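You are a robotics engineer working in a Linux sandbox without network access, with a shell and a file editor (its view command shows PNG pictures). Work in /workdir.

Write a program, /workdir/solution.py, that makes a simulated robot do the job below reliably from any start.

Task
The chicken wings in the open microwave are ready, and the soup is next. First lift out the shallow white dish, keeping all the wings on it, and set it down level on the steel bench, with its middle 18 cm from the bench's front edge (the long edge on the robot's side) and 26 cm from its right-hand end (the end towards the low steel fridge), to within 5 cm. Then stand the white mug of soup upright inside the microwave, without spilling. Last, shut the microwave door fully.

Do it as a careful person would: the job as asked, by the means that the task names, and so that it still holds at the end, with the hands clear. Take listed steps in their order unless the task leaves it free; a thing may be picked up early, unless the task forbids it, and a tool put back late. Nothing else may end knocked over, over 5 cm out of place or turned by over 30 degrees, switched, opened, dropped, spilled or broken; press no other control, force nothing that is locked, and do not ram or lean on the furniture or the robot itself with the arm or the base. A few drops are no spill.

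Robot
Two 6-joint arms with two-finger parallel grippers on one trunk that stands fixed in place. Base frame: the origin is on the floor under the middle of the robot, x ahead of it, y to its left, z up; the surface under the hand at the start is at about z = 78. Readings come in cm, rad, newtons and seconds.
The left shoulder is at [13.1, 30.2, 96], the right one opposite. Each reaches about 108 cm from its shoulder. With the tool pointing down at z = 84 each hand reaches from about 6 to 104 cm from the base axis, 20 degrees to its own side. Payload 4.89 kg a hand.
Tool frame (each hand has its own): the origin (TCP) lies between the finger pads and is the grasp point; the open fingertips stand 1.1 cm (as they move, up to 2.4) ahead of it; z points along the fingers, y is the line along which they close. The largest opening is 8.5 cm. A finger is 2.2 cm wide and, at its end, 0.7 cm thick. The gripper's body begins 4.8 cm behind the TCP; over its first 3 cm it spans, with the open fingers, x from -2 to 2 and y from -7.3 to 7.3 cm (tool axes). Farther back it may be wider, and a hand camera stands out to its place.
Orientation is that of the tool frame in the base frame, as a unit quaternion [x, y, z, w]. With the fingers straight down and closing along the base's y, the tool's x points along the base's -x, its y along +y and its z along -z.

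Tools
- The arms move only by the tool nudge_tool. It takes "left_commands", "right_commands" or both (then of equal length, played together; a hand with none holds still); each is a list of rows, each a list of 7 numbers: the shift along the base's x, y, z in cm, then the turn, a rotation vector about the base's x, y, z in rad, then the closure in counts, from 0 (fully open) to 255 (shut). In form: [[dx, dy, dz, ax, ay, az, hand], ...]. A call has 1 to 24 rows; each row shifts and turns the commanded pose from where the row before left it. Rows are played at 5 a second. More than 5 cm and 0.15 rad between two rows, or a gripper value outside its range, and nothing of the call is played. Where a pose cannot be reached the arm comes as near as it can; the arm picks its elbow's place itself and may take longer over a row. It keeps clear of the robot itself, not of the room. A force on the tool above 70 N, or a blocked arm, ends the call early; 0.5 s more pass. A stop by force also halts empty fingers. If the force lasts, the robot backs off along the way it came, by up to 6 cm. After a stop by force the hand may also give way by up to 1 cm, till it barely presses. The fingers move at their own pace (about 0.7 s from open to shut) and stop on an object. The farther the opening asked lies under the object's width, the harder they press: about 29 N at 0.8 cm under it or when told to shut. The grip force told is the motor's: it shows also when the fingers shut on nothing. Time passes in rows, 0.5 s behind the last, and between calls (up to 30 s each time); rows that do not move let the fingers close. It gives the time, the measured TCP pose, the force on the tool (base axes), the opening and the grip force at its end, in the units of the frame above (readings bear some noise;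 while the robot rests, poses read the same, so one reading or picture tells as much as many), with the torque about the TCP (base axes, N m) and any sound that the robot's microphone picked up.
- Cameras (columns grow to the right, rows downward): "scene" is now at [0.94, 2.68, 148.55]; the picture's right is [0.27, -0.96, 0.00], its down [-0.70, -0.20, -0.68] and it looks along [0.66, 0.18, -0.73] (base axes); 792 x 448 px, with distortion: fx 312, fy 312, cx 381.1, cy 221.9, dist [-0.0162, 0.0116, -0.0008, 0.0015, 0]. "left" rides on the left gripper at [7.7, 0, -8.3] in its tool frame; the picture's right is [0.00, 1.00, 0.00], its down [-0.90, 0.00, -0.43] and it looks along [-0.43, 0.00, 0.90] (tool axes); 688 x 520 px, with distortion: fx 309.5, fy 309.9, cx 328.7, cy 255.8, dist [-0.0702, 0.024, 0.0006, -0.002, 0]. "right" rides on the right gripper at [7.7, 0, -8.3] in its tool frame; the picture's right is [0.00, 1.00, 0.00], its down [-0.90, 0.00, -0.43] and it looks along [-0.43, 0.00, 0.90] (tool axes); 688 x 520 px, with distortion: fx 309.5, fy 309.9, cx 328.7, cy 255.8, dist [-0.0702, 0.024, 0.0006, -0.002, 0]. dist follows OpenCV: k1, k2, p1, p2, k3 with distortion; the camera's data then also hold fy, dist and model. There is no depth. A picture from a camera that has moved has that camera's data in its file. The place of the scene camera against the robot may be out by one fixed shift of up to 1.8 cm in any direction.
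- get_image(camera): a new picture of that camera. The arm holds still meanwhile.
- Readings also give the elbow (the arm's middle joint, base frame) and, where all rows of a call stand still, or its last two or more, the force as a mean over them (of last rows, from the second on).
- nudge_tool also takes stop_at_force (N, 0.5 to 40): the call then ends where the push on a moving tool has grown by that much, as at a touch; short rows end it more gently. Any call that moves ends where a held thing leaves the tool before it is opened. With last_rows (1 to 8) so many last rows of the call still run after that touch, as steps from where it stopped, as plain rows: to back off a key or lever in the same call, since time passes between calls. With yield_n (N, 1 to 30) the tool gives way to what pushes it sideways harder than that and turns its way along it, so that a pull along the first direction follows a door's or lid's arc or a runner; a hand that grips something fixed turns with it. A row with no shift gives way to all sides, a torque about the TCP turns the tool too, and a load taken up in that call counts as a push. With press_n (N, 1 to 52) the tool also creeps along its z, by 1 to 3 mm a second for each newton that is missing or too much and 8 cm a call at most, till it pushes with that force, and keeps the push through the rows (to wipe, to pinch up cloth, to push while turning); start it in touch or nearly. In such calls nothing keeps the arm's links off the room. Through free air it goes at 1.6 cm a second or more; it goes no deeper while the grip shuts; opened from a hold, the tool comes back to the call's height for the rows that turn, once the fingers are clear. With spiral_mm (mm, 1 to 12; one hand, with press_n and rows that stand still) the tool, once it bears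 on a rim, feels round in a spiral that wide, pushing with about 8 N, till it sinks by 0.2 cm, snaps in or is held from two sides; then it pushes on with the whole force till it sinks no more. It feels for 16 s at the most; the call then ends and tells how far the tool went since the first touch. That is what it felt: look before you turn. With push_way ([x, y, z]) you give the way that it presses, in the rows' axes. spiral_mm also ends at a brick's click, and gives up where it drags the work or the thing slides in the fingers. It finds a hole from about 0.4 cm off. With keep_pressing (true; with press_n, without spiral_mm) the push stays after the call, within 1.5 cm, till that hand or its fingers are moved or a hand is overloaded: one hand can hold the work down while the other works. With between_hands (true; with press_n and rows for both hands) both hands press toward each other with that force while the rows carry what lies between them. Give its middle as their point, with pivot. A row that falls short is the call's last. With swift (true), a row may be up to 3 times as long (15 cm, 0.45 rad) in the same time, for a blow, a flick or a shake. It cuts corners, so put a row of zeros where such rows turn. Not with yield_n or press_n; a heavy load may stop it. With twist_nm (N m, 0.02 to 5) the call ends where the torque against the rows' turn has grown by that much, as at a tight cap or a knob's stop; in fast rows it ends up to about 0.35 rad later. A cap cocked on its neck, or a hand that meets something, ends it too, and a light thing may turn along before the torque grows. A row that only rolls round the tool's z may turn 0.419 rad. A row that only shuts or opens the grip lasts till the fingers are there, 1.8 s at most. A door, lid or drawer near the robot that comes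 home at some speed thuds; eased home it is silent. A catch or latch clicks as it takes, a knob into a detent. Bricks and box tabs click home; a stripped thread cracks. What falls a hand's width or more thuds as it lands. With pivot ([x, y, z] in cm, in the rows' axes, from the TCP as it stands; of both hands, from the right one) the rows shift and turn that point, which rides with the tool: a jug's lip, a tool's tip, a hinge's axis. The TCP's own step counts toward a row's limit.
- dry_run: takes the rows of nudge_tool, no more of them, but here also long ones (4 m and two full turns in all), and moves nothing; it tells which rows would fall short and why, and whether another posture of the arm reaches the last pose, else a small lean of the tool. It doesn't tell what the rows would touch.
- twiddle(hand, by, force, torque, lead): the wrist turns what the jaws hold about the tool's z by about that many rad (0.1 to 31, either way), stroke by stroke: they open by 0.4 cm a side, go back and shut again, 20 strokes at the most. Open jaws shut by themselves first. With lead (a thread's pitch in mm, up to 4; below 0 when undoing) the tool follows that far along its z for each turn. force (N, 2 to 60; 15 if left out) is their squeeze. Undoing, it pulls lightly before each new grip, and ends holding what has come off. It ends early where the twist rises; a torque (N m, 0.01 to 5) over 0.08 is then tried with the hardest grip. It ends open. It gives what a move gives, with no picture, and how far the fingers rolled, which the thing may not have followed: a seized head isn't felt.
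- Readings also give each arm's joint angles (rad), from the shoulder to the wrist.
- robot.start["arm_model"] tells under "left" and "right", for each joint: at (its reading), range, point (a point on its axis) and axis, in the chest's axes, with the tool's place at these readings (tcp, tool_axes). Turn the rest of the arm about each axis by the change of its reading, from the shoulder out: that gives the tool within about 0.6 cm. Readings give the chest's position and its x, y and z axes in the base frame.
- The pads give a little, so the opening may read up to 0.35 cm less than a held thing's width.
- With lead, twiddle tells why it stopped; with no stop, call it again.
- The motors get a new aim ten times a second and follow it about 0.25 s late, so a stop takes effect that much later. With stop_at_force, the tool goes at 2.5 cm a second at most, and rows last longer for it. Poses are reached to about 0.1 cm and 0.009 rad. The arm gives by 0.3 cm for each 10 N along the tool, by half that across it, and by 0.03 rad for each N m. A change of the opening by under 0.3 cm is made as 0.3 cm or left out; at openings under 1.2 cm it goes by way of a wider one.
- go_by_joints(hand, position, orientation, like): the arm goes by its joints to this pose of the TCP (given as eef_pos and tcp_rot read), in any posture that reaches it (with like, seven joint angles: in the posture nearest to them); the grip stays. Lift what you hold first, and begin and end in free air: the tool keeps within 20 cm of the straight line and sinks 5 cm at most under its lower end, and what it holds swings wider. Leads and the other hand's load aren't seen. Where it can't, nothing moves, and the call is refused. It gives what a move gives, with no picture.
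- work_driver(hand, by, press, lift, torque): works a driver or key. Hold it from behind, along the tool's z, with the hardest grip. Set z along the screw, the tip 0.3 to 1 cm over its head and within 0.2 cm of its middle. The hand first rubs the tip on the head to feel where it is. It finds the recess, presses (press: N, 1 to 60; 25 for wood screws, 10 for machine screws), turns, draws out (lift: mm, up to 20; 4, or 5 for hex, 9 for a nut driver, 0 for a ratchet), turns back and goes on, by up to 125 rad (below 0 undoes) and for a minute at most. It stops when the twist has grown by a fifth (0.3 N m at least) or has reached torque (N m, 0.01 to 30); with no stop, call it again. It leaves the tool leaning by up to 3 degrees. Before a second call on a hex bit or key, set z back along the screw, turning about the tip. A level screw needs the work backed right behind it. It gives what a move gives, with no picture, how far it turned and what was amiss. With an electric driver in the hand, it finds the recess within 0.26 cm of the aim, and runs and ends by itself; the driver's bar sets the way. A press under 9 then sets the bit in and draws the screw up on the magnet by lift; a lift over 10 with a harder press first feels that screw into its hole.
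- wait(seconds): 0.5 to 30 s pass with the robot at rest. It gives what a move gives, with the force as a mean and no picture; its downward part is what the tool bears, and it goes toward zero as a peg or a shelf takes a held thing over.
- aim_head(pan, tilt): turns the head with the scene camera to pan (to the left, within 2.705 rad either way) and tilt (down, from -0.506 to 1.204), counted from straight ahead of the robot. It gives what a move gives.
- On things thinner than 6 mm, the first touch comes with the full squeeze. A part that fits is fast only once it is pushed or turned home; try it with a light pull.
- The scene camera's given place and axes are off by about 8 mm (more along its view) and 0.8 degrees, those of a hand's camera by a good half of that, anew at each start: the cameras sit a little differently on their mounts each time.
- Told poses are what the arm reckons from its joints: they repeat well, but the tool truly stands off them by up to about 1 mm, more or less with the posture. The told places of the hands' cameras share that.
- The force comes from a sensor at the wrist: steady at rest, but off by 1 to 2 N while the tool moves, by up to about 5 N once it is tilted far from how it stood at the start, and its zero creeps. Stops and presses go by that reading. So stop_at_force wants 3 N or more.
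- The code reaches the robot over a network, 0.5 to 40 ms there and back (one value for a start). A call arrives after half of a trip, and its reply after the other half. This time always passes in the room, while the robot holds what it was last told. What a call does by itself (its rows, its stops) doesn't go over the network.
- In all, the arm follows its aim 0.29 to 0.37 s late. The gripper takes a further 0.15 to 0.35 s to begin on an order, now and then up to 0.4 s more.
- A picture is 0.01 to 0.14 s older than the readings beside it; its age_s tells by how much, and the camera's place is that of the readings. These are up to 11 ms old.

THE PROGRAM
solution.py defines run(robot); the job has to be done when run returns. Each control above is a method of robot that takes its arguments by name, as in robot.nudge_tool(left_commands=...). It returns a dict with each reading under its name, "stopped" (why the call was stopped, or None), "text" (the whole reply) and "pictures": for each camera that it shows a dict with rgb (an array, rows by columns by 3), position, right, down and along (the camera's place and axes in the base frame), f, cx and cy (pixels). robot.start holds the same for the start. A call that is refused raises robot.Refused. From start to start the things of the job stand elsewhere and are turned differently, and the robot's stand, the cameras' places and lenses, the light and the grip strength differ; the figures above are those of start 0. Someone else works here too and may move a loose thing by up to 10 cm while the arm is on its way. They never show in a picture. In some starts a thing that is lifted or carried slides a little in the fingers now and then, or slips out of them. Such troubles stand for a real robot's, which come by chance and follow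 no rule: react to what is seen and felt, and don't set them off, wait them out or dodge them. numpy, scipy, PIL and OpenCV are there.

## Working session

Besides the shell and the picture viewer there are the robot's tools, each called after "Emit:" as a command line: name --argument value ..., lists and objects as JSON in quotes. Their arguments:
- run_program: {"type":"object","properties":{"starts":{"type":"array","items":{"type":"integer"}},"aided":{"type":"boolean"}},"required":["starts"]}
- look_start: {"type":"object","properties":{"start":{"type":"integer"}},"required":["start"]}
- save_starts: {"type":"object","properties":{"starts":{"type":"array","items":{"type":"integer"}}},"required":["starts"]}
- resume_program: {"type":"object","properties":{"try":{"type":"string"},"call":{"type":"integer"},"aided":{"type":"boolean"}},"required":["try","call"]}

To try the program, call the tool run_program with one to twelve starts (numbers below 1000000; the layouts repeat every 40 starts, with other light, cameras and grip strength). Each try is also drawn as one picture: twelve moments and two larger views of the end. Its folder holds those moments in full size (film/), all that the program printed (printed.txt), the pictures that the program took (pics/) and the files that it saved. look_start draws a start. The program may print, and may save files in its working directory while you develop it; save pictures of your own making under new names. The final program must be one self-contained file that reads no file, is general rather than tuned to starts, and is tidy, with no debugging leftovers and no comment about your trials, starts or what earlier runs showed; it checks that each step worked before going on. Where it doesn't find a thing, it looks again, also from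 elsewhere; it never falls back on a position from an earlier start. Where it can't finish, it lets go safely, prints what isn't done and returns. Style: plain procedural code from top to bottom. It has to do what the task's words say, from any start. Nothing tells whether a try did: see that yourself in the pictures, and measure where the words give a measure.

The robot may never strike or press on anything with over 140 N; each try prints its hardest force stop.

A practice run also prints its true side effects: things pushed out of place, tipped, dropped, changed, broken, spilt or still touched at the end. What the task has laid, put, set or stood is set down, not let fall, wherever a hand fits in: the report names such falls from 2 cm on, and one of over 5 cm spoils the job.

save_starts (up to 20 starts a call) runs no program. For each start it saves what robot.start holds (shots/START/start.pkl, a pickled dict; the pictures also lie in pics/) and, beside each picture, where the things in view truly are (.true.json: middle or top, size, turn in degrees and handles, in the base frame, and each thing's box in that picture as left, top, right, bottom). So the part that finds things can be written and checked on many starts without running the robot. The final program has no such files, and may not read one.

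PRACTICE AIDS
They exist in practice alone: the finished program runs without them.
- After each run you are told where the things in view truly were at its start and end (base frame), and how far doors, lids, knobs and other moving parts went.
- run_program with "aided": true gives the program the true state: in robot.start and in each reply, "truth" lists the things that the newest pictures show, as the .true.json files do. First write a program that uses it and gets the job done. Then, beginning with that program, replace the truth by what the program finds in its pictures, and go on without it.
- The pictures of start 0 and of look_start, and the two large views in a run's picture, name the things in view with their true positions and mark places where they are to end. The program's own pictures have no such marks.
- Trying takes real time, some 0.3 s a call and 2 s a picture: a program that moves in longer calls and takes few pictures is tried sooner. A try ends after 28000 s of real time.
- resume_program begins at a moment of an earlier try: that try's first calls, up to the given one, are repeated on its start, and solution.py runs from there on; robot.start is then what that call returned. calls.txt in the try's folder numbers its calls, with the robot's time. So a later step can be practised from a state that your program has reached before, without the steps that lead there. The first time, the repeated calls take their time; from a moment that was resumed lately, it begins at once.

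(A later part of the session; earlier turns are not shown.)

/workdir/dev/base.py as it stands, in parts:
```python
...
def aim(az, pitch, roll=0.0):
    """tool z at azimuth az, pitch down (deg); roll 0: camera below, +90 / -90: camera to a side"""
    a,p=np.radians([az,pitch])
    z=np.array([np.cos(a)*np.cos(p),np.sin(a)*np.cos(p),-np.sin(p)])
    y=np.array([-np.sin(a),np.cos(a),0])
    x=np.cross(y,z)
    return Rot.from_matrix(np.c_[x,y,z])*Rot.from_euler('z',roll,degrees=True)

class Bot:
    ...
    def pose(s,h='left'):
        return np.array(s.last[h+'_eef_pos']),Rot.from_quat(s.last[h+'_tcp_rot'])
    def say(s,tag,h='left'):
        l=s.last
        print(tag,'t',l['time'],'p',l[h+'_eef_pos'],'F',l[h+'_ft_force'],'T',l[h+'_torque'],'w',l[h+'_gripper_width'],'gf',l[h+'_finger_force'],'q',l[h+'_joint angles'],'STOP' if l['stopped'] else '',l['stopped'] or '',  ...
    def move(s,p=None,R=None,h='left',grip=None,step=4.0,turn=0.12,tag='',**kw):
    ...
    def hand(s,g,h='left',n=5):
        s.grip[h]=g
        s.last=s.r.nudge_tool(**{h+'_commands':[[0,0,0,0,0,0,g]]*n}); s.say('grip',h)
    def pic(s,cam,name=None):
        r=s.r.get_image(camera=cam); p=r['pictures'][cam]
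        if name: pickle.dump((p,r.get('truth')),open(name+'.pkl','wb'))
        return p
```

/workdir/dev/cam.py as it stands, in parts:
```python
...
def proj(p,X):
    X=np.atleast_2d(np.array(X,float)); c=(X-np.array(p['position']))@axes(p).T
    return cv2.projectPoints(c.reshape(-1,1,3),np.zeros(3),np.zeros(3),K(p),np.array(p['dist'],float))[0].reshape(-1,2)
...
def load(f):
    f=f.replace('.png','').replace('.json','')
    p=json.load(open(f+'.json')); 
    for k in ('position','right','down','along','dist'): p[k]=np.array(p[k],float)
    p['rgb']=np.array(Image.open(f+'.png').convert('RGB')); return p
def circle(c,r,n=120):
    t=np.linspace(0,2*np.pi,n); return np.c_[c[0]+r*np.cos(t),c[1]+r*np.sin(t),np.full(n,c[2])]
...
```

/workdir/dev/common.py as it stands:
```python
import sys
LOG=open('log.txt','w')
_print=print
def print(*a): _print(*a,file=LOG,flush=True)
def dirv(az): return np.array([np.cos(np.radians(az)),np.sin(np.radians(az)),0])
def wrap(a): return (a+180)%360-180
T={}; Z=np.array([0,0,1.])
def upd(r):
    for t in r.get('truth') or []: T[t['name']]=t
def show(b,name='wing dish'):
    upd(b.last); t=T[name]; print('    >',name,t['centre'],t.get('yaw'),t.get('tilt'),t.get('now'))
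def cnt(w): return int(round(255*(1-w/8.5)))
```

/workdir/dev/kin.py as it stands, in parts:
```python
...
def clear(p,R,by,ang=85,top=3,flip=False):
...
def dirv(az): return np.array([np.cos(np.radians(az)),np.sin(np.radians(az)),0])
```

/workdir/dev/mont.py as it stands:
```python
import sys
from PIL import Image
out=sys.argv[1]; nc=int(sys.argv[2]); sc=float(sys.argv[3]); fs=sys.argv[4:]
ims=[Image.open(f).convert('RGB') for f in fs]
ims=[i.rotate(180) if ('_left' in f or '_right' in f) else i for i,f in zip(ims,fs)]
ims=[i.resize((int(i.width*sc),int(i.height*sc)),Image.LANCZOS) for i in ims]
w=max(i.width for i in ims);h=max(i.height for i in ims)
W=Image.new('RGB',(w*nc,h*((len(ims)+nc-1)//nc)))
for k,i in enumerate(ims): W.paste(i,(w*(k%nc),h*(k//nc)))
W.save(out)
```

View /tmp/m.png

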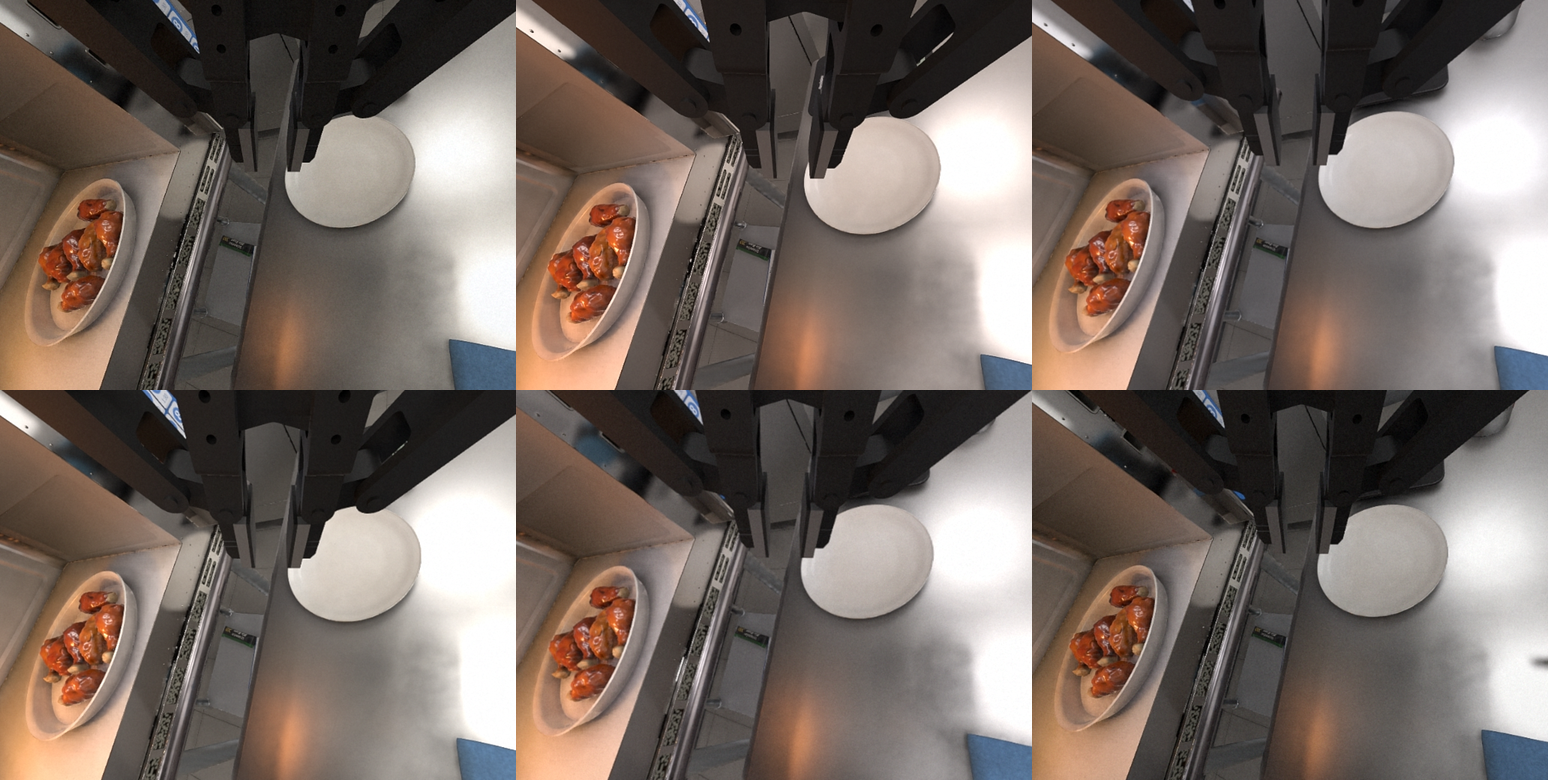

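```bash
cd /workdir/dev; python3 -c "
from cam import *
W=Image.new('RGB',(8*200,5*130))
for s in range(40):
    p=load(f'../shots/{s}/pics/000_scene'); t=json.load(open(f'../shots/{s}/pics/000_scene.true.json'))
    t=t if isinstance(t,list) else t['things']
    d=[x for x in t if x['name']=='wing dish']
    if not d: print(s,'none'); continue
    d=d[0]; u=proj(p,d['centre'])[0]; 
    by=[x for x in t if x['name']=='prep bench'][0]['top'][1]
    print(s,d['centre'][0],round(d['centre'][1]-by,1),d['yaw'],end=' | ')
    c=Image.fromarray(p['rgb']).crop((int(u[0]-40),int(u[1]-26),int(u[0]+40),int(u[1]+26))).resize((200,130),Image.LANCZOS)
    W.paste(c,(200*(s%8),130*(s//8)))
W.save('/tmp/m.png')
"
```

```text
0 111.2 -11.6 -90.0 | 1 111.3 -11.6 -90.0 | 2 111.2 -11.6 -90.0 | 3 111.3 -11.6 -90.0 | 4 111.3 -11.6 -90.0 | 5 111.3 -11.6 -90.0 | 6 111.3 -11.6 -90.0 | 7 111.3 -11.6 -90.0 | 8 111.3 -11.6 -90.0 | 9 111.2 -11.6 -90.0 | 10 111.3 -11.6 -90.0 | 11 111.3 -11.6 -90.0 | 12 111.3 -11.6 -90.0 | 13 111.3 -11.6 -90.0 | 14 111.3 -11.6 -90.0 | 15 111.3 -11.6 -90.0 | 16 111.3 -11.6 -90.0 | 17 111.3 -11.6 -90.0 | 18 111.3 -11.6 -90.0 | 19 111.3 -11.6 -90.0 | 20 111.3 -11.6 -90.0 | 21 111.3 -11.6 -90.0 | 22 111.3 -11.6 -90.0 | 23 111.3 -11.6 -90.0 | 24 111.3 -11.6 -90.0 | 25 111.3 -11.6 -90.0 | 26 111.2 -11.6 -90.0 | 27 111.2 -11.6 -90.0 | 28 111.3 -11.6 -90.0 | 29 111.3 -11.6 -90.0 | 30 111.3 -11.6 -90.0 | 31 111.3 -11.6 -90.0 | 32 111.3 -11.6 -90.0 | 33 111.2 -11.6 -90.0 | 34 111.3 -11.6 -90.0 | 35 111.3 -11.6 -90.0 | 36 111.3 -11.6 -90.0 | 37 111.3 -11.6 -90.0 | 38 111.3 -11.6 -90.0 | 39 111.3 -11.6 -90.0 | 
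```

View /tmp/m.png

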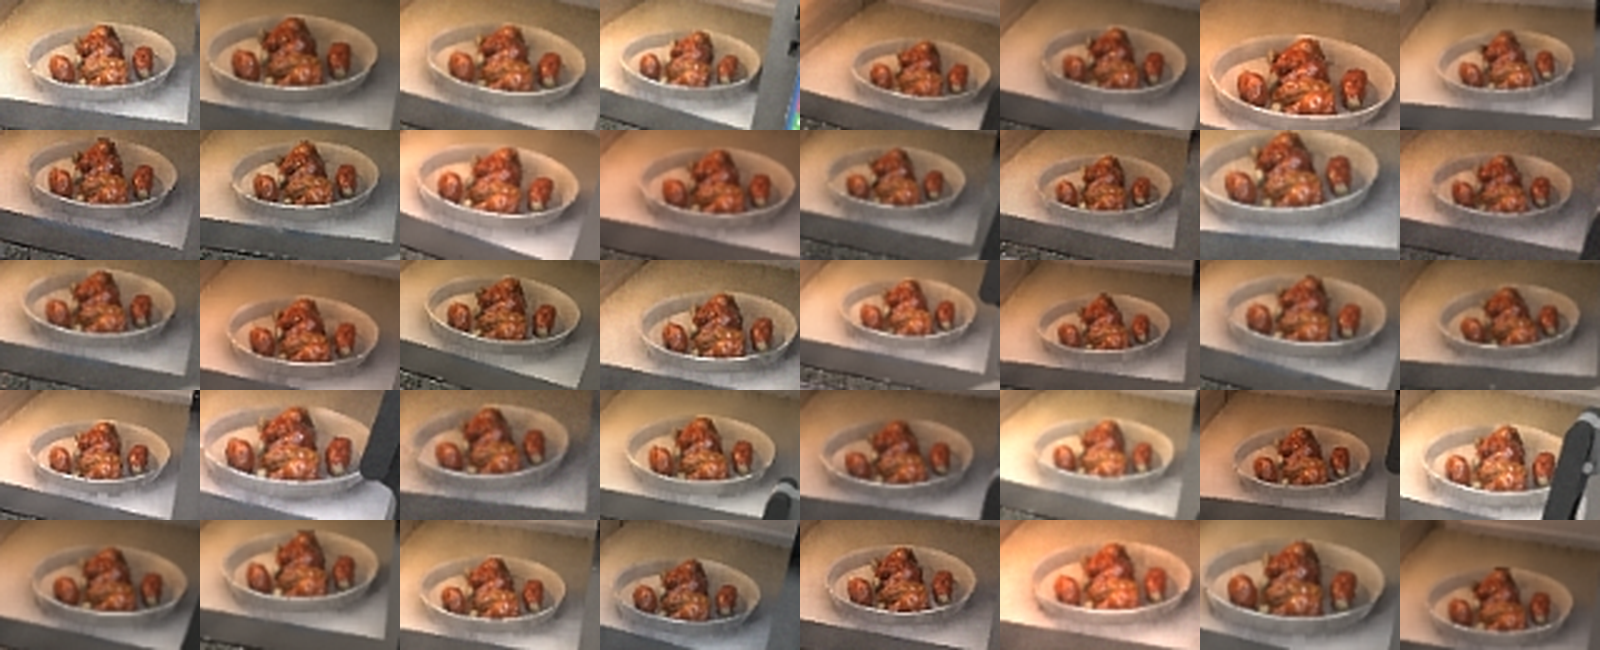

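```bash
cd /workdir/dev; cat > /tmp/k.py <<'E'
import sys; sys.path.insert(0,'/workdir/dev')
from kin import *
Z=np.array([0,0,1.])
for by in (43,53,63):
    print('by',by)
    D=np.array([111.3,by-11.6,0])-6.5*dirv(12)
    for fl,roll in ((False,90),(True,-90),(True,90)):
        print(' flip',fl,roll)
        print('  look',clear([86,by-19,110],aim(12,62,roll),by,flip=fl,top=2))
        print('  pinch',clear([100.2,by-14,98.1],aim(12,62,roll),by,flip=fl,top=2))
        print('  grip',clear(D-10.1*dirv(15)+96.65*Z,aim(15,0,roll),by,flip=fl,top=2))
        for az in (-20,-10,0,10,20,30):
            G=np.array([42.5,by-38,0])
            print('  set',az,clear(G-10.1*dirv(az)+83.6*Z,aim(az,13,roll),by,flip=fl,top=3))
E
python3 /tmp/k.py | sed 's/array//; s/  */ /g'
```

```text
by 43
 flip False 90
 look (([ 0.1 , 0.57, 1.13, 2.17, 1.71, -1.3 ]), [(7.4, 'w1', 'door'), (8.5, 'fore', 'door')])
 pinch (([ 0.02, 0.99, 0.69, 2.16, 1.68, -1.36]), [(3.2, 'w3', 'top'), (3.8, 'body', 'top')])
 grip (([ 0.11, 1.15, 1.16, 3.89, 1.94, -1.57]), [(3.0, 'w2', 'bench'), (4.3, 'link', 'shelf')])
 set -20 (([ 0.84, 1.14, 2.5 , 4.96, 2.05, -1.45]), [(-4.3, 'w1', 'table'), (-4.2, 'w2', 'table'), (-0.5, 'w1', 'bench')])
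 set -10 (([ 1.02, 1.06, 2.4 , 4.69, 2.39, -1.32]), [(-4.3, 'w1', 'table'), (-4.2, 'w2', 'table'), (-0.6, 'w1', 'bench')])
 set 0 (([ 1.13, 1. , 2.29, 4.37, 2.65, -1.13]), [(-4.2, 'w2', 'table'), (-3.9, 'w1', 'table'), (-0.7, 'fore', 'table')])
 set 10 (([ 1.18, 0.93, 2.22, 3.91, 2.83, -0.78]), [(-2.9, 'w2', 'table'), (-1.9, 'w1', 'table'), (0.0, 'fore', 'table')])
 set 20 (([ 1.19, 0.78, 2.18, 3.08, 2.91, -0.13]), [(0.2, 'link', 'bench'), (3.3, 'body', 'bench'), (3.6, 'w2', 'table')])
 set 30 (([1.19, 0.67, 2. , 2.14, 2.88, 0.56]), [(0.2, 'link', 'bench'), (3.3, 'body', 'bench'), (4.3, 'w3', 'table')])
 flip True -90
 look None
 pinch None
 grip (([ 0.11, 0.87, 1.15, 0.45, -1.94, -1.57]), [(4.3, 'link', 'shelf'), (6.7, 'cam', 'shelf')])
 set -20 (([ 0.84, 0.32, 2.53, 1.03, -2.05, -1.45]), [(0.2, 'link', 'bench'), (3.3, 'body', 'bench'), (3.8, 'w3', 'table')])
 set -10 (([ 1.02, 0.41, 2.35, 0.86, -2.39, -1.32]), [(0.2, 'link', 'bench'), (3.3, 'body', 'bench'), (3.5, 'w3', 'table')])
 set 0 (([ 1.13, 0.53, 2.14, 0.6 , -2.65, -1.13]), [(0.2, 'link', 'bench'), (3.4, 'body', 'bench'), (3.4, 'w3', 'table')])
 set 10 (([ 1.18, 0.69, 1.88, 0.19, -2.83, -0.78]), [(0.2, 'link', 'bench'), (3.3, 'body', 'bench'), (3.5, 'w3', 'table')])
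 set 20 (([ 1.19, 0.91, 1.6 , -0.51, -2.91, -0.13]), [(0.2, 'link', 'bench'), (3.3, 'body', 'bench'), (3.8, 'w3', 'table')])
 set 30 (([ 1.19, 1.1 , 1.4 , -1.18, -2.88, 0.56]), [(-0.3, 'w2', 'table'), (0.1, 'w1', 'table'), (0.2, 'link', 'bench')])
 flip True 90
 look None
 pinch None
 grip (([ 0.11, 0.87, 1.15, 0.45, -1.94, 1.57]), [(4.3, 'link', 'shelf'), (7.1, 'fore', 'hooks')])
 set -20 (([ 0.84, 0.32, 2.53, 1.03, -2.05, 1.69]), [(0.2, 'link', 'bench'), (3.3, 'body', 'bench'), (3.8, 'w3', 'table')])
 set -10 (([ 1.02, 0.41, 2.35, 0.86, -2.39, 1.82]), [(0.2, 'link', 'bench'), (3.3, 'body', 'bench'), (3.5, 'w3', 'table')])
 set 0 (([ 1.13, 0.53, 2.14, 0.6 , -2.65, 2.01]), [(0.2, 'link', 'bench'), (3.4, 'body', 'bench'), (3.4, 'w3', 'table')])
 set 10 (([ 1.18, 0.69, 1.88, 0.19, -2.83, 2.36]), [(0.2, 'link', 'bench'), (3.3, 'body', 'bench'), (3.5, 'w3', 'table')])
 set 20 (([ 1.19, 0.91, 1.6 , -0.51, -2.91, 3.01]), [(0.2, 'link', 'bench'), (3.3, 'body', 'bench'), (3.8, 'w3', 'table')])
 set 30 (([ 1.19, 1.1 , 1.4 , -1.18, -2.88, -2.59]), [(-0.3, 'w2', 'table'), (0.1, 'w1', 'table'), (0.2, 'link', 'bench')])
by 53
 flip False 90
 look (([-0.04, 0.51, 1.22, 2.22, 1.65, -1.42]), [(8.4, 'w1', 'door'), (9.3, 'link', 'top')])
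 pinch (([-0.1 , 0.95, 0.77, 2.21, 1.62, -1.47]), [(3.2, 'w3', 'top'), (3.8, 'body', 'top')])
 grip (([-0.04, 1.11, 1.26, 3.94, 1.79, -1.57]), [(3.0, 'w2', 'bench'), (4.3, 'link', 'shelf')])
 set -20 (([ 0.3 , 1.58, 2.7 , -0.66, 1.52, -1.58]), [(-4.3, 'w1', 'table'), (-4.2, 'w2', 'table'), (-4.0, 'fore', 'table')])
 set -10 (([ 0.74, 1.28, 2.61, -1.09, 2.12, -1.43]), [(-4.3, 'w1', 'table'), (-4.2, 'w2', 'table'), (-3.1, 'fore', 'table')])
 set 0 (([ 0.95, 1.12, 2.51, 4.82, 2.49, -1.27]), [(-4.3, 'w1', 'table'), (-4.2, 'w2', 'table'), (-2.0, 'fore', 'table')])
 set 10 (([ 1.05, 1.02, 2.42, 4.42, 2.73, -1.01]), [(-4.2, 'w2', 'table'), (-3.3, 'w1', 'table'), (-1.3, 'fore', 'table')])
 set 20 (([ 1.09, 0.88, 2.39, 3.78, 2.88, -0.52]), [(-0.5, 'w2', 'table'), (0.1, 'w1', 'table'), (0.2, 'link', 'bench')])
 set 30 (([1.1 , 0.65, 2.31, 2.75, 2.91, 0.23]), [(0.2, 'link', 'bench'), (3.3, 'body', 'bench'), (4.3, 'w3', 'table')])
 flip True -90
 look None
 pinch None
 grip (([-0.04, 0.81, 1.25, 0.49, -1.79, -1.57]), [(4.3, 'link', 'shelf'), (6.7, 'cam', 'shelf')])
 set -20 (([ 0.3 , 0.18, 2.86, 1.25, -1.52, -1.58]), [(0.0, 'w3', 'upper'), (0.2, 'link', 'bench'), (0.7, 'w1', 'base')])
 set -10 (([ 0.74, 0.26, 2.67, 1.09, -2.12, -1.43]), [(0.2, 'link', 'bench'), (3.3, 'body', 'bench'), (3.5, 'w3', 'table')])
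 set 0 (([ 0.95, 0.37, 2.46, 0.88, -2.49, -1.27]), [(0.2, 'link', 'bench'), (3.4, 'body', 'bench'), (3.4, 'w3', 'table')])
 set 10 (([ 1.05, 0.5 , 2.24, 0.57, -2.73, -1.01]), [(0.2, 'link', 'bench'), (3.3, 'body', 'bench'), (3.5, 'w3', 'table')])
 set 20 (([ 1.09, 0.69, 1.97, 0.03, -2.88, -0.52]), [(0.2, 'link', 'bench'), (3.3, 'body', 'bench'), (3.8, 'w3', 'table')])
 set 30 (([ 1.1 , 0.92, 1.73, -0.7 , -2.91, 0.23]), [(0.2, 'link', 'bench'), (3.3, 'body', 'bench'), (3.3, 'w1', 'table')])
 flip True 90
 look None
 pinch None
 grip (([-0.04, 0.81, 1.25, 0.49, -1.79, 1.57]), [(4.3, 'link', 'shelf'), (7.2, 'body', 'shelf')])
 set -20 (([ 0.3 , 0.18, 2.86, 1.25, -1.52, 1.56]), [(0.0, 'w3', 'upper'), (0.2, 'link', 'bench'), (0.7, 'w1', 'base')])
 set -10 (([ 0.74, 0.26, 2.67, 1.09, -2.12, 1.71]), [(0.2, 'link', 'bench'), (3.3, 'body', 'bench'), (3.5, 'w3', 'table')])
 set 0 (([ 0.95, 0.37, 2.46, 0.88, -2.49, 1.88]), [(0.2, 'link', 'bench'), (3.4, 'body', 'bench'), (3.4, 'w3', 'table')])
 set 10 (([ 1.05, 0.5 , 2.24, 0.57, -2.73, 2.13]), [(0.2, 'link', 'bench'), (3.3, 'body', 'bench'), (3.5, 'w3', 'table')])
 set 20 (([ 1.09, 0.69, 1.97, 0.03, -2.88, 2.62]), [(0.2, 'link', 'bench'), (3.3, 'body', 'bench'), (3.8, 'w3', 'table')])
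 set 30 (([ 1.1 , 0.92, 1.73, -0.7 , -2.91, -2.92]), [(0.2, 'link', 'bench'), (3.3, 'body', 'bench'), (3.3, 'w1', 'table')])
by 63
 flip False 90
 look (([-0.19, 0.49, 1.25, 2.23, 1.58, -1.55]), [(9.3, 'link', 'top'), (9.7, 'w1', 'door')])
 pinch (([-0.22, 0.95, 0.77, 2.21, 1.57, -1.58]), [(3.2, 'w3', 'top'), (3.8, 'body', 'top')])
 grip (([-0.19, 1.1 , 1.3 , 3.97, 1.64, -1.57]), [(3.0, 'w2', 'bench'), (4.3, 'link', 'shelf')])
 set -20 None
 set -10 None
 set 0 (([ 0.52, 1.51, 2.69, -0.77, 2.07, -1.44]), [(-4.3, 'w1', 'table'), (-4.2, 'w2', 'table'), (-4.0, 'fore', 'table')])
 set 10 (([ 0.81, 1.24, 2.6 , -1.27, 2.51, -1.25]), [(-4.3, 'w1', 'table'), (-4.2, 'w2', 'table'), (-3.2, 'fore', 'table')])
 set 20 (([ 0.92, 1.08, 2.54, 4.53, 2.77, -0.94]), [(-4.0, 'w2', 'table'), (-2.9, 'w1', 'table'), (-1.4, 'fore', 'table')])
 set 30 (([ 0.96, 0.87, 2.53, 3.76, 2.9 , -0.37]), [(0.2, 'link', 'bench'), (1.0, 'w2', 'table'), (1.4, 'w1', 'table')])
 flip True -90
 look None
 pinch None
 grip (([-0.19, 0.79, 1.29, 0.51, -1.64, -1.57]), [(4.3, 'link', 'shelf'), (6.7, 'cam', 'shelf')])
 set -20 None
 set -10 None
 set 0 (([ 0.52, 0.2 , 2.82, 1.19, -2.07, -1.44]), [(0.2, 'link', 'bench'), (1.5, 'w3', 'upper'), (2.6, 'w2', 'upper')])
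 set 10 (([ 0.81, 0.32, 2.58, 0.94, -2.51, -1.25]), [(0.2, 'link', 'bench'), (3.3, 'body', 'bench'), (3.5, 'w3', 'table')])
 set 20 (([ 0.92, 0.46, 2.35, 0.58, -2.77, -0.94]), [(0.2, 'link', 'bench'), (3.3, 'body', 'bench'), (3.8, 'w3', 'table')])
 set 30 (([ 0.96, 0.68, 2.08, -0.02, -2.9 , -0.37]), [(0.2, 'link', 'bench'), (3.3, 'body', 'bench'), (3.9, 'cam', 'bench')])
 flip True 90
 look None
 pinch None
 grip (([-0.19, 0.79, 1.29, 0.51, -1.64, 1.57]), [(4.3, 'link', 'shelf'), (7.2, 'body', 'shelf')])
 set -20 None
 set -10 None
 set 0 (([ 0.52, 0.2 , 2.82, 1.19, -2.07, 1.7 ]), [(0.2, 'link', 'bench'), (1.5, 'w3', 'upper'), (2.6, 'w2', 'upper')])
 set 10 (([ 0.81, 0.32, 2.58, 0.94, -2.51, 1.9 ]), [(0.2, 'link', 'bench'), (3.3, 'body', 'bench'), (3.5, 'w3', 'table')])
 set 20 (([ 0.92, 0.46, 2.35, 0.58, -2.77, 2.2 ]), [(0.2, 'link', 'bench'), (3.3, 'body', 'bench'), (3.8, 'w3', 'table')])
 set 30 (([ 0.96, 0.68, 2.08, -0.02, -2.9 , 2.77]), [(0.2, 'link', 'bench'), (3.3, 'body', 'bench'), (4.3, 'w3', 'table')])
```

```bash
cd /workdir; cat >> dev/common.py <<'E'
def ikq(p,R,flip):
    M=R.as_matrix(); z=M[:,2]; B=np.array([6,42,96.]); W=np.array(p,float)-24.2*z; d=W-B; r=np.hypot(*d[:2])
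    psi=np.arctan2(d[1],d[0])+np.arcsin(13.4/r)
    u=np.array([np.cos(psi),np.sin(psi),0]); v=np.array([-u[1],u[0],0])
    a=np.cross(z,v); a/=np.linalg.norm(a); q6=np.arccos(-z@v)
    if flip: a=-a; q6=-q6
    w1=W-10*a+12.7*v; s=(w1-B)@u; h=w1[2]-96; c=(s*s+h*h-42.5**2-39.2**2)/(2*42.5*39.2)
    q4=np.arccos(c); q2=np.arctan2(s,h)-np.arctan2(39.2*np.sin(q4),42.5+39.2*np.cos(q4))
    q5=(q2+q4-np.arctan2(-a[2],a@u)+1.3)%(2*np.pi)-1.3
    q7=-np.arctan2(np.cross(-a,M[:,0])@z,-a@M[:,0])
    return [float(x) for x in (-psi,q2,0,q4,q5,q6,q7)]
def joints(b,p,R,flip,tag='j'):
    try: b.last=b.r.go_by_joints(hand='left',position=[float(x) for x in p],orientation=[float(x) for x in R.as_quat()],like=ikq(p,R,flip)); b.say(tag); return True
    except b.r.Refused as e: print('REFUSED',tag,e); return False
E
cat > dev/e6.py <<'E'
def run(robot):
    b=Bot(robot); upd(robot.start); by=T['prep bench']['top'][1]
    b.move([42,-45,125],None,h='right',tag='r')
    az=12; R=aim(az,62,90); z=R.as_matrix()[:,2]; u=dirv(az)
    b.move([50,by-20,115],aim(az,62,40),tag='a')
    b.move([86,by-19,110],R,grip=205,tag='a'); b.pic('left'); b.last=robot.wait(seconds=0.5); show(b)
    D=lambda: np.array(T['wing dish']['centre'])*[1,1,0]+95.3*Z
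    P=D()+0.9*Z-10.05*u-2.4*z
    b.move(P-4*z,R,tag='c'); show(b); P=D()+0.9*Z-10.05*u-2.4*z; b.move(P-4*z,R,tag='c')
    b.move(P+1.2*z,R,step=0.3,stop_at_force=7,tag='d'); show(b)
    b.hand(255); P=b.pose()[0]
    b.move(P+0.2*Z-6.5*u,R,step=0.8,tag='drag'); b.hand(205); show(b)
    b.move(P-6.5*u-5*z,R,tag='off'); show(b)
    b.move([88,by-19,110],R,tag='look'); b.pic('left')
    b.move([62,by-25,112],aim(az,45,90),tag='back')
    joints(b,[68,by-25,108],aim(5,0,-90),True)
    b.pic('scene')
E
cat dev/base.py dev/common.py dev/e6.py > solution.py
```

```text
(no output)
```

Emit:
run_program --starts '[7]' --aided true

```text
start 7: the program ran to its end; ended at 31 s after 17 calls; force stops 0; side effects: none; picture: runs/009_start7/film.png
truly, at the start (base frame, cm): wing dish middle [111.3, 31.4, 96.7], turned -90.0 degrees; prep bench top [59.5, 43.0, 78.0], turned -90.0 degrees; mug middle [48.9, 24.9, 82.7], turned -157.0 degrees; microwave top [118.9, 33.8, 95.3], turned -90.0 degrees; microwave door middle [75.4, 52.3, 108.2], turned to 85.0 degrees (shut 0.0, open 105.0)
truly, at the end (base frame, cm): wing dish middle [104.7, 30.1, 96.7], turned -90.0 degrees; prep bench top [59.5, 43.0, 78.0], turned -90.0 degrees; mug middle [48.9, 24.9, 82.7], turned -157.0 degrees; microwave top [118.9, 33.8, 95.3], turned -90.0 degrees; microwave door middle [75.4, 52.3, 108.2], turned to 85.0 degrees (shut 0.0, open 105.0); full power key middle [96.0, 7.8, 108.7], slid to -0.0 (shut 0.0, open 0.2); time key middle [96.0, 7.8, 105.9], slid to -0.0 (shut 0.0, open 0.2); medium power key middle [96.0, 7.8, 110.7], slid to -0.0 (shut 0.0, open 0.2); half power key middle [96.0, 7.8, 112.8], slid to -0.0 (shut 0.0, open 0.2); stop key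 middle [96.0, 7.8, 103.1], slid to -0.0 (shut 0.0, open 0.2); defrost key middle [96.0, 7.8, 114.8], slid to -0.0 (shut 0.0, open 0.2); number five key middle [96.0, 5.5, 107.1], slid to -0.0 (shut 0.0, open 0.2); number three key middle [96.0, 5.5, 110.6], slid to -0.0 (shut 0.0, open 0.2); start key middle [96.0, 7.8, 99.8], slid to -0.0 (shut 0.0, open 0.2); number seven key middle [96.0, 5.5, 103.5], slid to -0.0 (shut 0.0, open 0.2); number one key middle [96.0, 5.5, 114.1], slid to -0.0 (shut 0.0, open 0.2)
truly, parts that move: microwave door turns from 0 (shut) to 105 (open) degrees: 85 at the start, 85 to 85 on the way, 85 at the end; medium power key slides from 0 (shut) to 2 (open) mm: -0 at the start, -0 to -0 on the way, -0 at the end; full power key slides from 0 (shut) to 2 (open) mm: -0 at the start, -0 to -0 on the way, -0 at the end; half power key slides from 0 (shut) to 2 (open) mm: -0 at the start, -0 to -0 on the way, -0 at the end; time key slides from 0 (shut) to 2 (open) mm: -0 at the start, -0 to -0 on the way, -0 at the end; defrost key slides from 0 (shut) to 2 (open) mm: -0 at the start, -0 to -0 on the way, -0 at the end; stop key slides from 0 (shut) to 2 (open) mm: -0 at the start, -0 to -0 on the way, -0 at the end; number three key slides from 0 (shut) to 2 (open) mm: -0 at the start, -0 to -0 on the way, -0 at the end
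```

```bash
cd /workdir; tail -4 runs/009_start7/log.txt | cut -c1-600; ls runs/009_start7/pics; python3 dev/mont.py /tmp/m.png 2 1 runs/009_start7/pics/0{04,05,14,15}_left.png runs/009_start7/pics/01*_scene.png 2>/dev/null || python3 dev/mont.py /tmp/m.png 2 1 $(ls runs/009_start7/pics/*.png | grep -v 000_)
```

```text
    > wing dish [104.7, 30.1, 96.7] -90.0 0 None
look t 23.6 p [87.96, 23.94, 110.02] F [0.4, 0.5, -1.2] T [0.04, -0.01, -0.02] w 1.68 gf 0.0 q [0.099, 0.618, 0.0, 1.049, 2.136, 1.716, -1.297]   [] []
back t 25.8 p [62.0, 18.04, 112.01] F [0.5, 0.3, -1.0] T [0.14, -0.04, -0.02] w 1.68 gf 0.1 q [0.326, 0.059, 0.0, 1.925, 2.693, 1.937, -1.169]   [] []
j t 31.0 p [68.02, 18.05, 107.99] F [0.5, 0.8, -1.7] T [0.31, -0.25, -0.07] w 1.68 gf 0.1 q [0.305, 0.234, 0.0, 1.857, 0.525, -1.962, -1.571]   [] []
000_left.json
000_left.png
000_right.json
000_right.png
000_scene.json
000_scene.png
005_left.json
005_left.png
017_left.json
017_left.png
021_scene.json
021_scene.png
```

View /tmp/m.png

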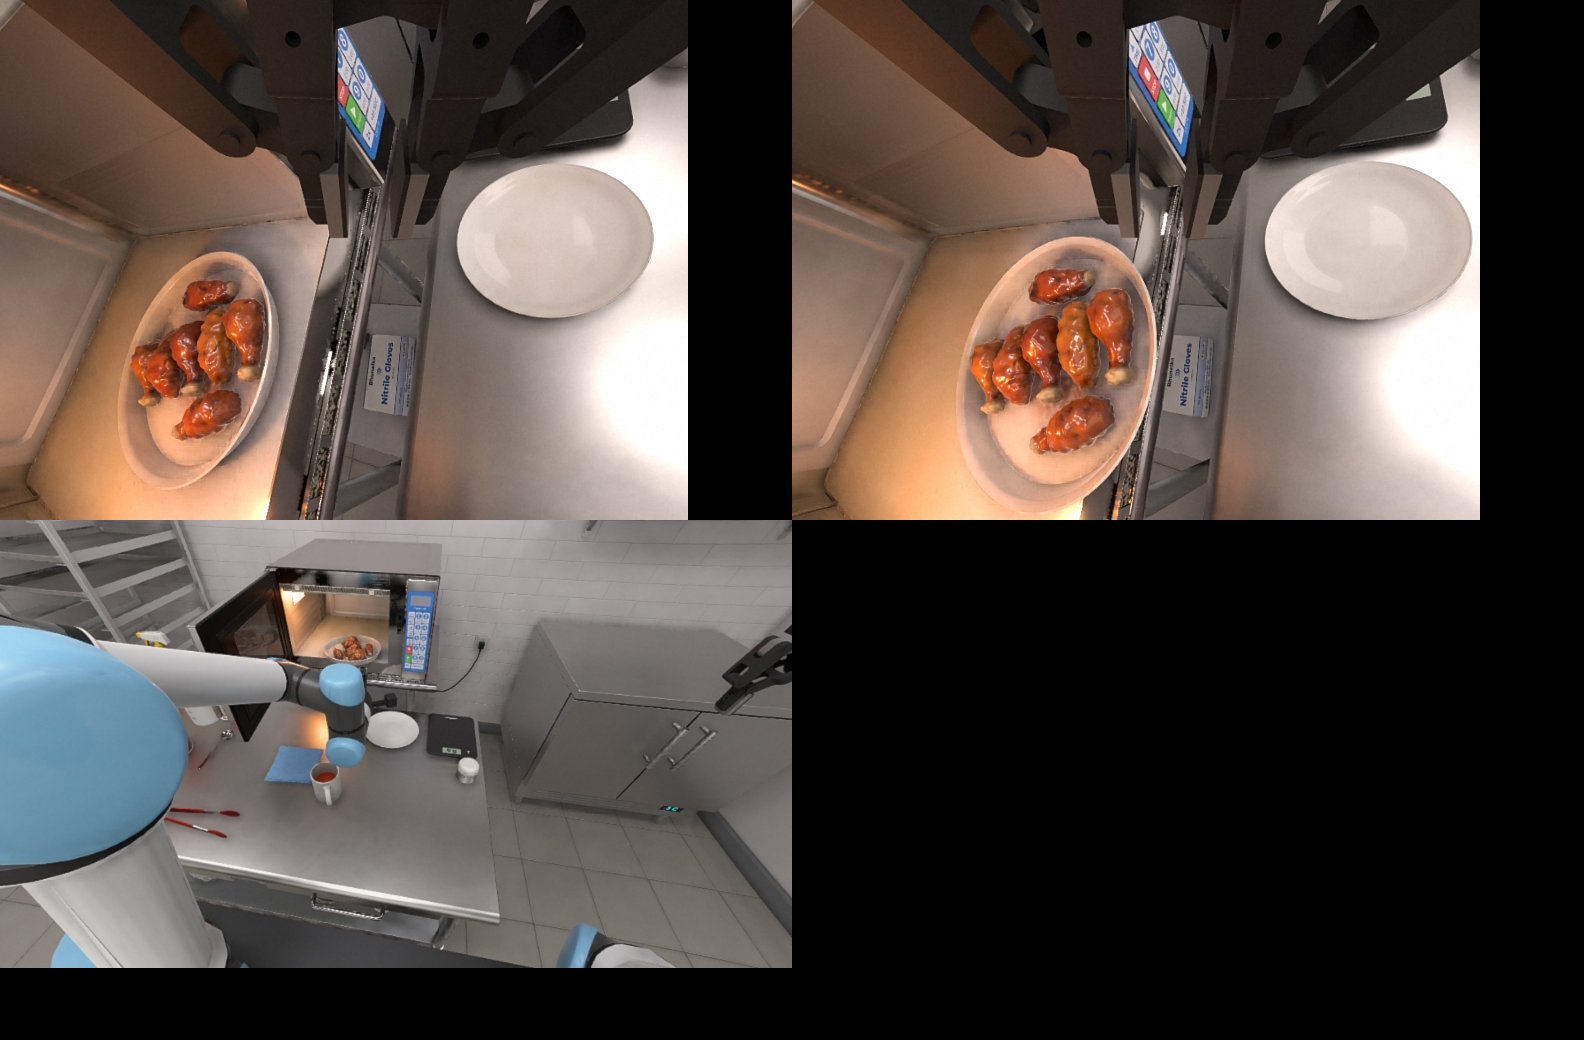

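```bash
cd /workdir/dev; cat > /tmp/o.py <<'E'
import sys; sys.path.insert(0,'/workdir/dev')
from cam import *
def ortho(p,c,z,h=13,n=520):
    g=np.linspace(h,-h,n); X,Y=np.meshgrid(c[0]+g,c[1]+g,indexing='ij')
    uv=proj(p,np.c_[X.ravel(),Y.ravel(),np.full(X.size,z)]).reshape(n,n,2).astype(np.float32)
    im=cv2.remap(p['rgb'],uv[...,0],uv[...,1],cv2.INTER_CUBIC); s=n/2/h
    for r in (11.2,7.75): cv2.circle(im,(n//2,n//2),int(r*s),(0,255,0),1)
    for az in range(-60,61,15):
        a=np.radians(az); q=(int(n/2+12*s*np.sin(a)),int(n/2+12*s*np.cos(a))); cv2.putText(im,str(az),(q[0]-10,q[1]+5),0,0.4,(0,0,255)); cv2.line(im,(int(n/2+10*s*np.sin(a)),int(n/2+10*s*np.cos(a))),(int(n/2+11.2*s*np.sin(a)),int(n/2+11.2*s*np.cos(a))),(0,0,255))
    return im
a=ortho(load('/workdir/runs/009_start7/pics/005_left'),(111.3,31.4),98)
b=ortho(load('/workdir/runs/009_start7/pics/017_left'),(104.7,30.1),98)
Image.fromarray(np.hstack([a,b])).save('/tmp/m.png')
E
python3 /tmp/o.py
```

```text
(no output)
```

View /tmp/m.png

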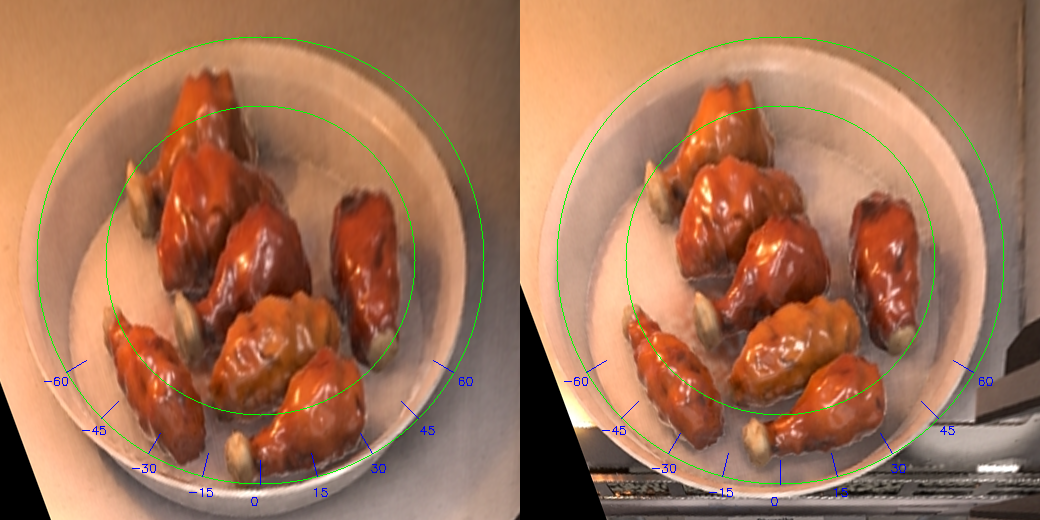

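```bash
cd /workdir; cat >> dev/common.py <<'E'
def play(b,way,tag='',**kw):
    p0,R0=b.pose(); rows=[]
    for p,R,g in way:
        rows.append([*map(float,p-p0),*map(float,(R*R0.inv()).as_rotvec()),int(g)]); p0,R0=p,R
    b.grip['left']=int(g); b.last=b.r.nudge_tool(left_commands=rows,**kw); b.say(tag)
def reach(w): return 2.4-5.67+np.sqrt(5.7**2-(w/2-0.55)**2)
def lowtip(R,w):
    M=R.as_matrix(); d=M[:,1]*-np.sign(M[2,1]); return reach(w)*M[:,2]+w/2*d
def swing(b,C0,C1,az0,az1,off,pitch,roll,n,tag='',**kw):
    way=[]
    for k in range(1,n+1):
        f=k/n; f=f*f*(3-2*f); az=az0+(az1-az0)*f
        way.append((C0+(C1-C0)*f-off*dirv(az),aim(az,pitch,roll),b.grip['left']))
    play(b,way,tag,**kw)
E
cat > dev/e6.py <<'E'
def run(robot):
    b=Bot(robot); upd(robot.start); by=T['prep bench']['top'][1]
    b.move([42,-45,125],None,h='right',tag='r')
    az=12; R=aim(az,62,90); z=R.as_matrix()[:,2]; u=dirv(az)
    b.move([50,by-20,115],aim(az,62,40),tag='a')
    b.move([86,by-19,110],R,grip=205,tag='a'); b.pic('left'); b.last=robot.wait(seconds=0.5); show(b)
    D=lambda: np.array(T['wing dish']['centre'])*[1,1,0]+95.3*Z
    P=D()+0.9*Z-10.05*u-2.4*z
    b.move(P-4*z,R,tag='c'); show(b); P=D()+0.9*Z-10.05*u-2.4*z; b.move(P-4*z,R,tag='c')
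    b.move(P+1.2*z,R,step=0.3,stop_at_force=7,tag='d'); show(b)
    b.hand(255); P=b.pose()[0]
    C=P+11.18*u; az2=24
    swing(b,C,C+[-6.5,0,0.2],az,az2,11.18,62,90,12,'drag'); b.hand(205); show(b)
    b.move(b.pose()[0]-5*aim(az2,62,90).as_matrix()[:,2],None,tag='off'); show(b)
    b.move([88,by-19,110],R,tag='look'); b.pic('left')
    b.move([62,by-25,112],aim(az,45,90),tag='back')
    joints(b,[68,by-25,108],aim(5,0,-90),True)
    az=15; u=dirv(az); R=aim(az,0,-90)
    P=D()-10.1*u+1.35*Z
    b.move(P-12*u+0.5*Z,R,grip=cnt(4.4),tag='pre'); b.pic('left'); b.last=robot.wait(seconds=0.5); show(b)
    P=D()-10.1*u+1.35*Z
    b.move(P-5*u+0.2*Z,R,tag='pre')
    b.move(P+0.2*Z,R,step=0.4,stop_at_force=7,tag='in'); show(b); b.pic('left')
    b.move(P,R,tag='in')
    b.hand(255); show(b); b.pic('left')
    b.move(P+2.5*Z,R,step=0.5,tag='lift'); show(b)
    C=P+2.5*Z+10.1*u; C1=C-[20,4,0]
    swing(b,C,C1,az,az,10.1,0,-90,20,'out'); show(b)
    az2=by-53; G=np.array([42.5,by-38,C[2]])
    swing(b,C1,G,az,az2,10.1,0,-90,24,'carry'); show(b)
    b.move([66,by-75,92],aim(120,25),h='right',tag='r'); b.pic('right')
    u=dirv(az2); P=G*[1,1,0]-10.1*u
    b.move(P+90*Z,aim(az2,0,-90),step=1,tag='low'); show(b)
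    b.move(P+86*Z,aim(az2,13,-90),step=0.5,turn=0.025,tag='tilt'); show(b); b.pic('right')
    b.move(P+83.3*Z,aim(az2,13,-90),step=0.25,stop_at_force=3.5,tag='touch'); show(b); b.pic('right')
    p,R=b.pose(); Q=p+lowtip(R,2.7)
    way=[]
    for f in np.linspace(0,1,13):
        w=2.7+4.3*f; R=aim(az2,13+5*f,-90); way.append((Q-1.9*f*Z-lowtip(R,w),R,cnt(w)))
    play(b,way,'open'); show(b); b.pic('right')
    Q=Q-1.9*Z; Q1=Q*[1,1,0]+78.85*Z; way=[]
    for f in np.linspace(0,1,9)[1:]:
        w=min(8.5,7+3*f); R=aim(az2,18+12*f,-90); way.append((Q+(Q1-Q)*f-lowtip(R,w),R,cnt(w)))
    play(b,way,'pitch'); show(b); b.pic('right')
    b.move(b.pose()[0]-4*u,None,step=0.4,tag='out'); show(b); b.pic('right')
    b.move(b.pose()[0]-2*u+12*Z,None,step=2,tag='up'); show(b); b.pic('right'); b.pic('scene')
E
cat dev/base.py dev/common.py dev/e6.py > solution.py
```

```text
(no output)
```

Emit:
run_program --starts '[7]' --aided true

```text
start 7: the program ran to its end; ended at 77 s after 44 calls; force stops 0; side effects: none; picture: runs/010_start7/film.png
truly, at the start (base frame, cm): wing dish middle [111.3, 31.4, 96.7], turned -90.0 degrees; prep bench top [59.5, 43.0, 78.0], turned -90.0 degrees; mug middle [48.9, 24.9, 82.7], turned -157.0 degrees; microwave top [118.9, 33.8, 95.3], turned -90.0 degrees; microwave door middle [75.4, 52.3, 108.2], turned to 85.0 degrees (shut 0.0, open 105.0)
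truly, at the end (base frame, cm): wing dish middle [40.0, 5.7, 79.4], turned -102.0 degrees; prep bench top [59.5, 43.0, 78.0], turned -90.0 degrees; mug middle [48.9, 24.9, 82.7], turned -157.0 degrees; microwave top [118.9, 33.8, 95.3], turned -90.0 degrees; microwave door middle [75.4, 52.3, 108.2], turned to 85.0 degrees (shut 0.0, open 105.0); chicken drumette middle [33.5, 4.0, 80.2], turned 88.0 degrees; chicken wing flat middle [37.2, 4.6, 80.0], turned -81.0 degrees; chicken drumette middle [38.0, 11.1, 80.1], turned 22.0 degrees; chicken drumette middle [40.7, 5.7, 80.3], turned 102.0 degrees; dial middle [64.0, -15.0, 82.8], turned to 0.0 degrees (shut 0.0, open 355.0); chicken wing flat middle [40.0, -0.8, 80.1], turned -178.0 degrees; chicken wing flat middle [44.0, 6.1, 80.2], turned -81.0 degrees; kitchen timer middle [64.0, -15.0, 79.7], turned -110.0 degrees; kitchen scale tare button middle [72.9, -16.0, 79.9], slid to -0.0 (shut 0.0, open 0.2); chicken drumette middle [47.5, 6.8, 80.1], turned 101.0 degrees; kitchen scale middle [81.5, -10.5, 78.9], turned -90.0 degrees
truly, parts that move: microwave door turns from 0 (shut) to 105 (open) degrees: 85 at the start, 85 to 85 on the way, 85 at the end; medium power key slides from 0 (shut) to 2 (open) mm: -0 at the start, -0 to -0 on the way, -0 at the end; full power key slides from 0 (shut) to 2 (open) mm: -0 at the start, -0 to -0 on the way, -0 at the end; half power key slides from 0 (shut) to 2 (open) mm: -0 at the start, -0 to -0 on the way, -0 at the end; time key slides from 0 (shut) to 2 (open) mm: -0 at the start, -0 to -0 on the way, -0 at the end; defrost key slides from 0 (shut) to 2 (open) mm: -0 at the start, -0 to -0 on the way, -0 at the end; stop key slides from 0 (shut) to 2 (open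) mm: -0 at the start, -0 to -0 on the way, -0 at the end; number three key slides from 0 (shut) to 2 (open) mm: -0 at the start, -0 to -0 on the way, -0 at the end
```

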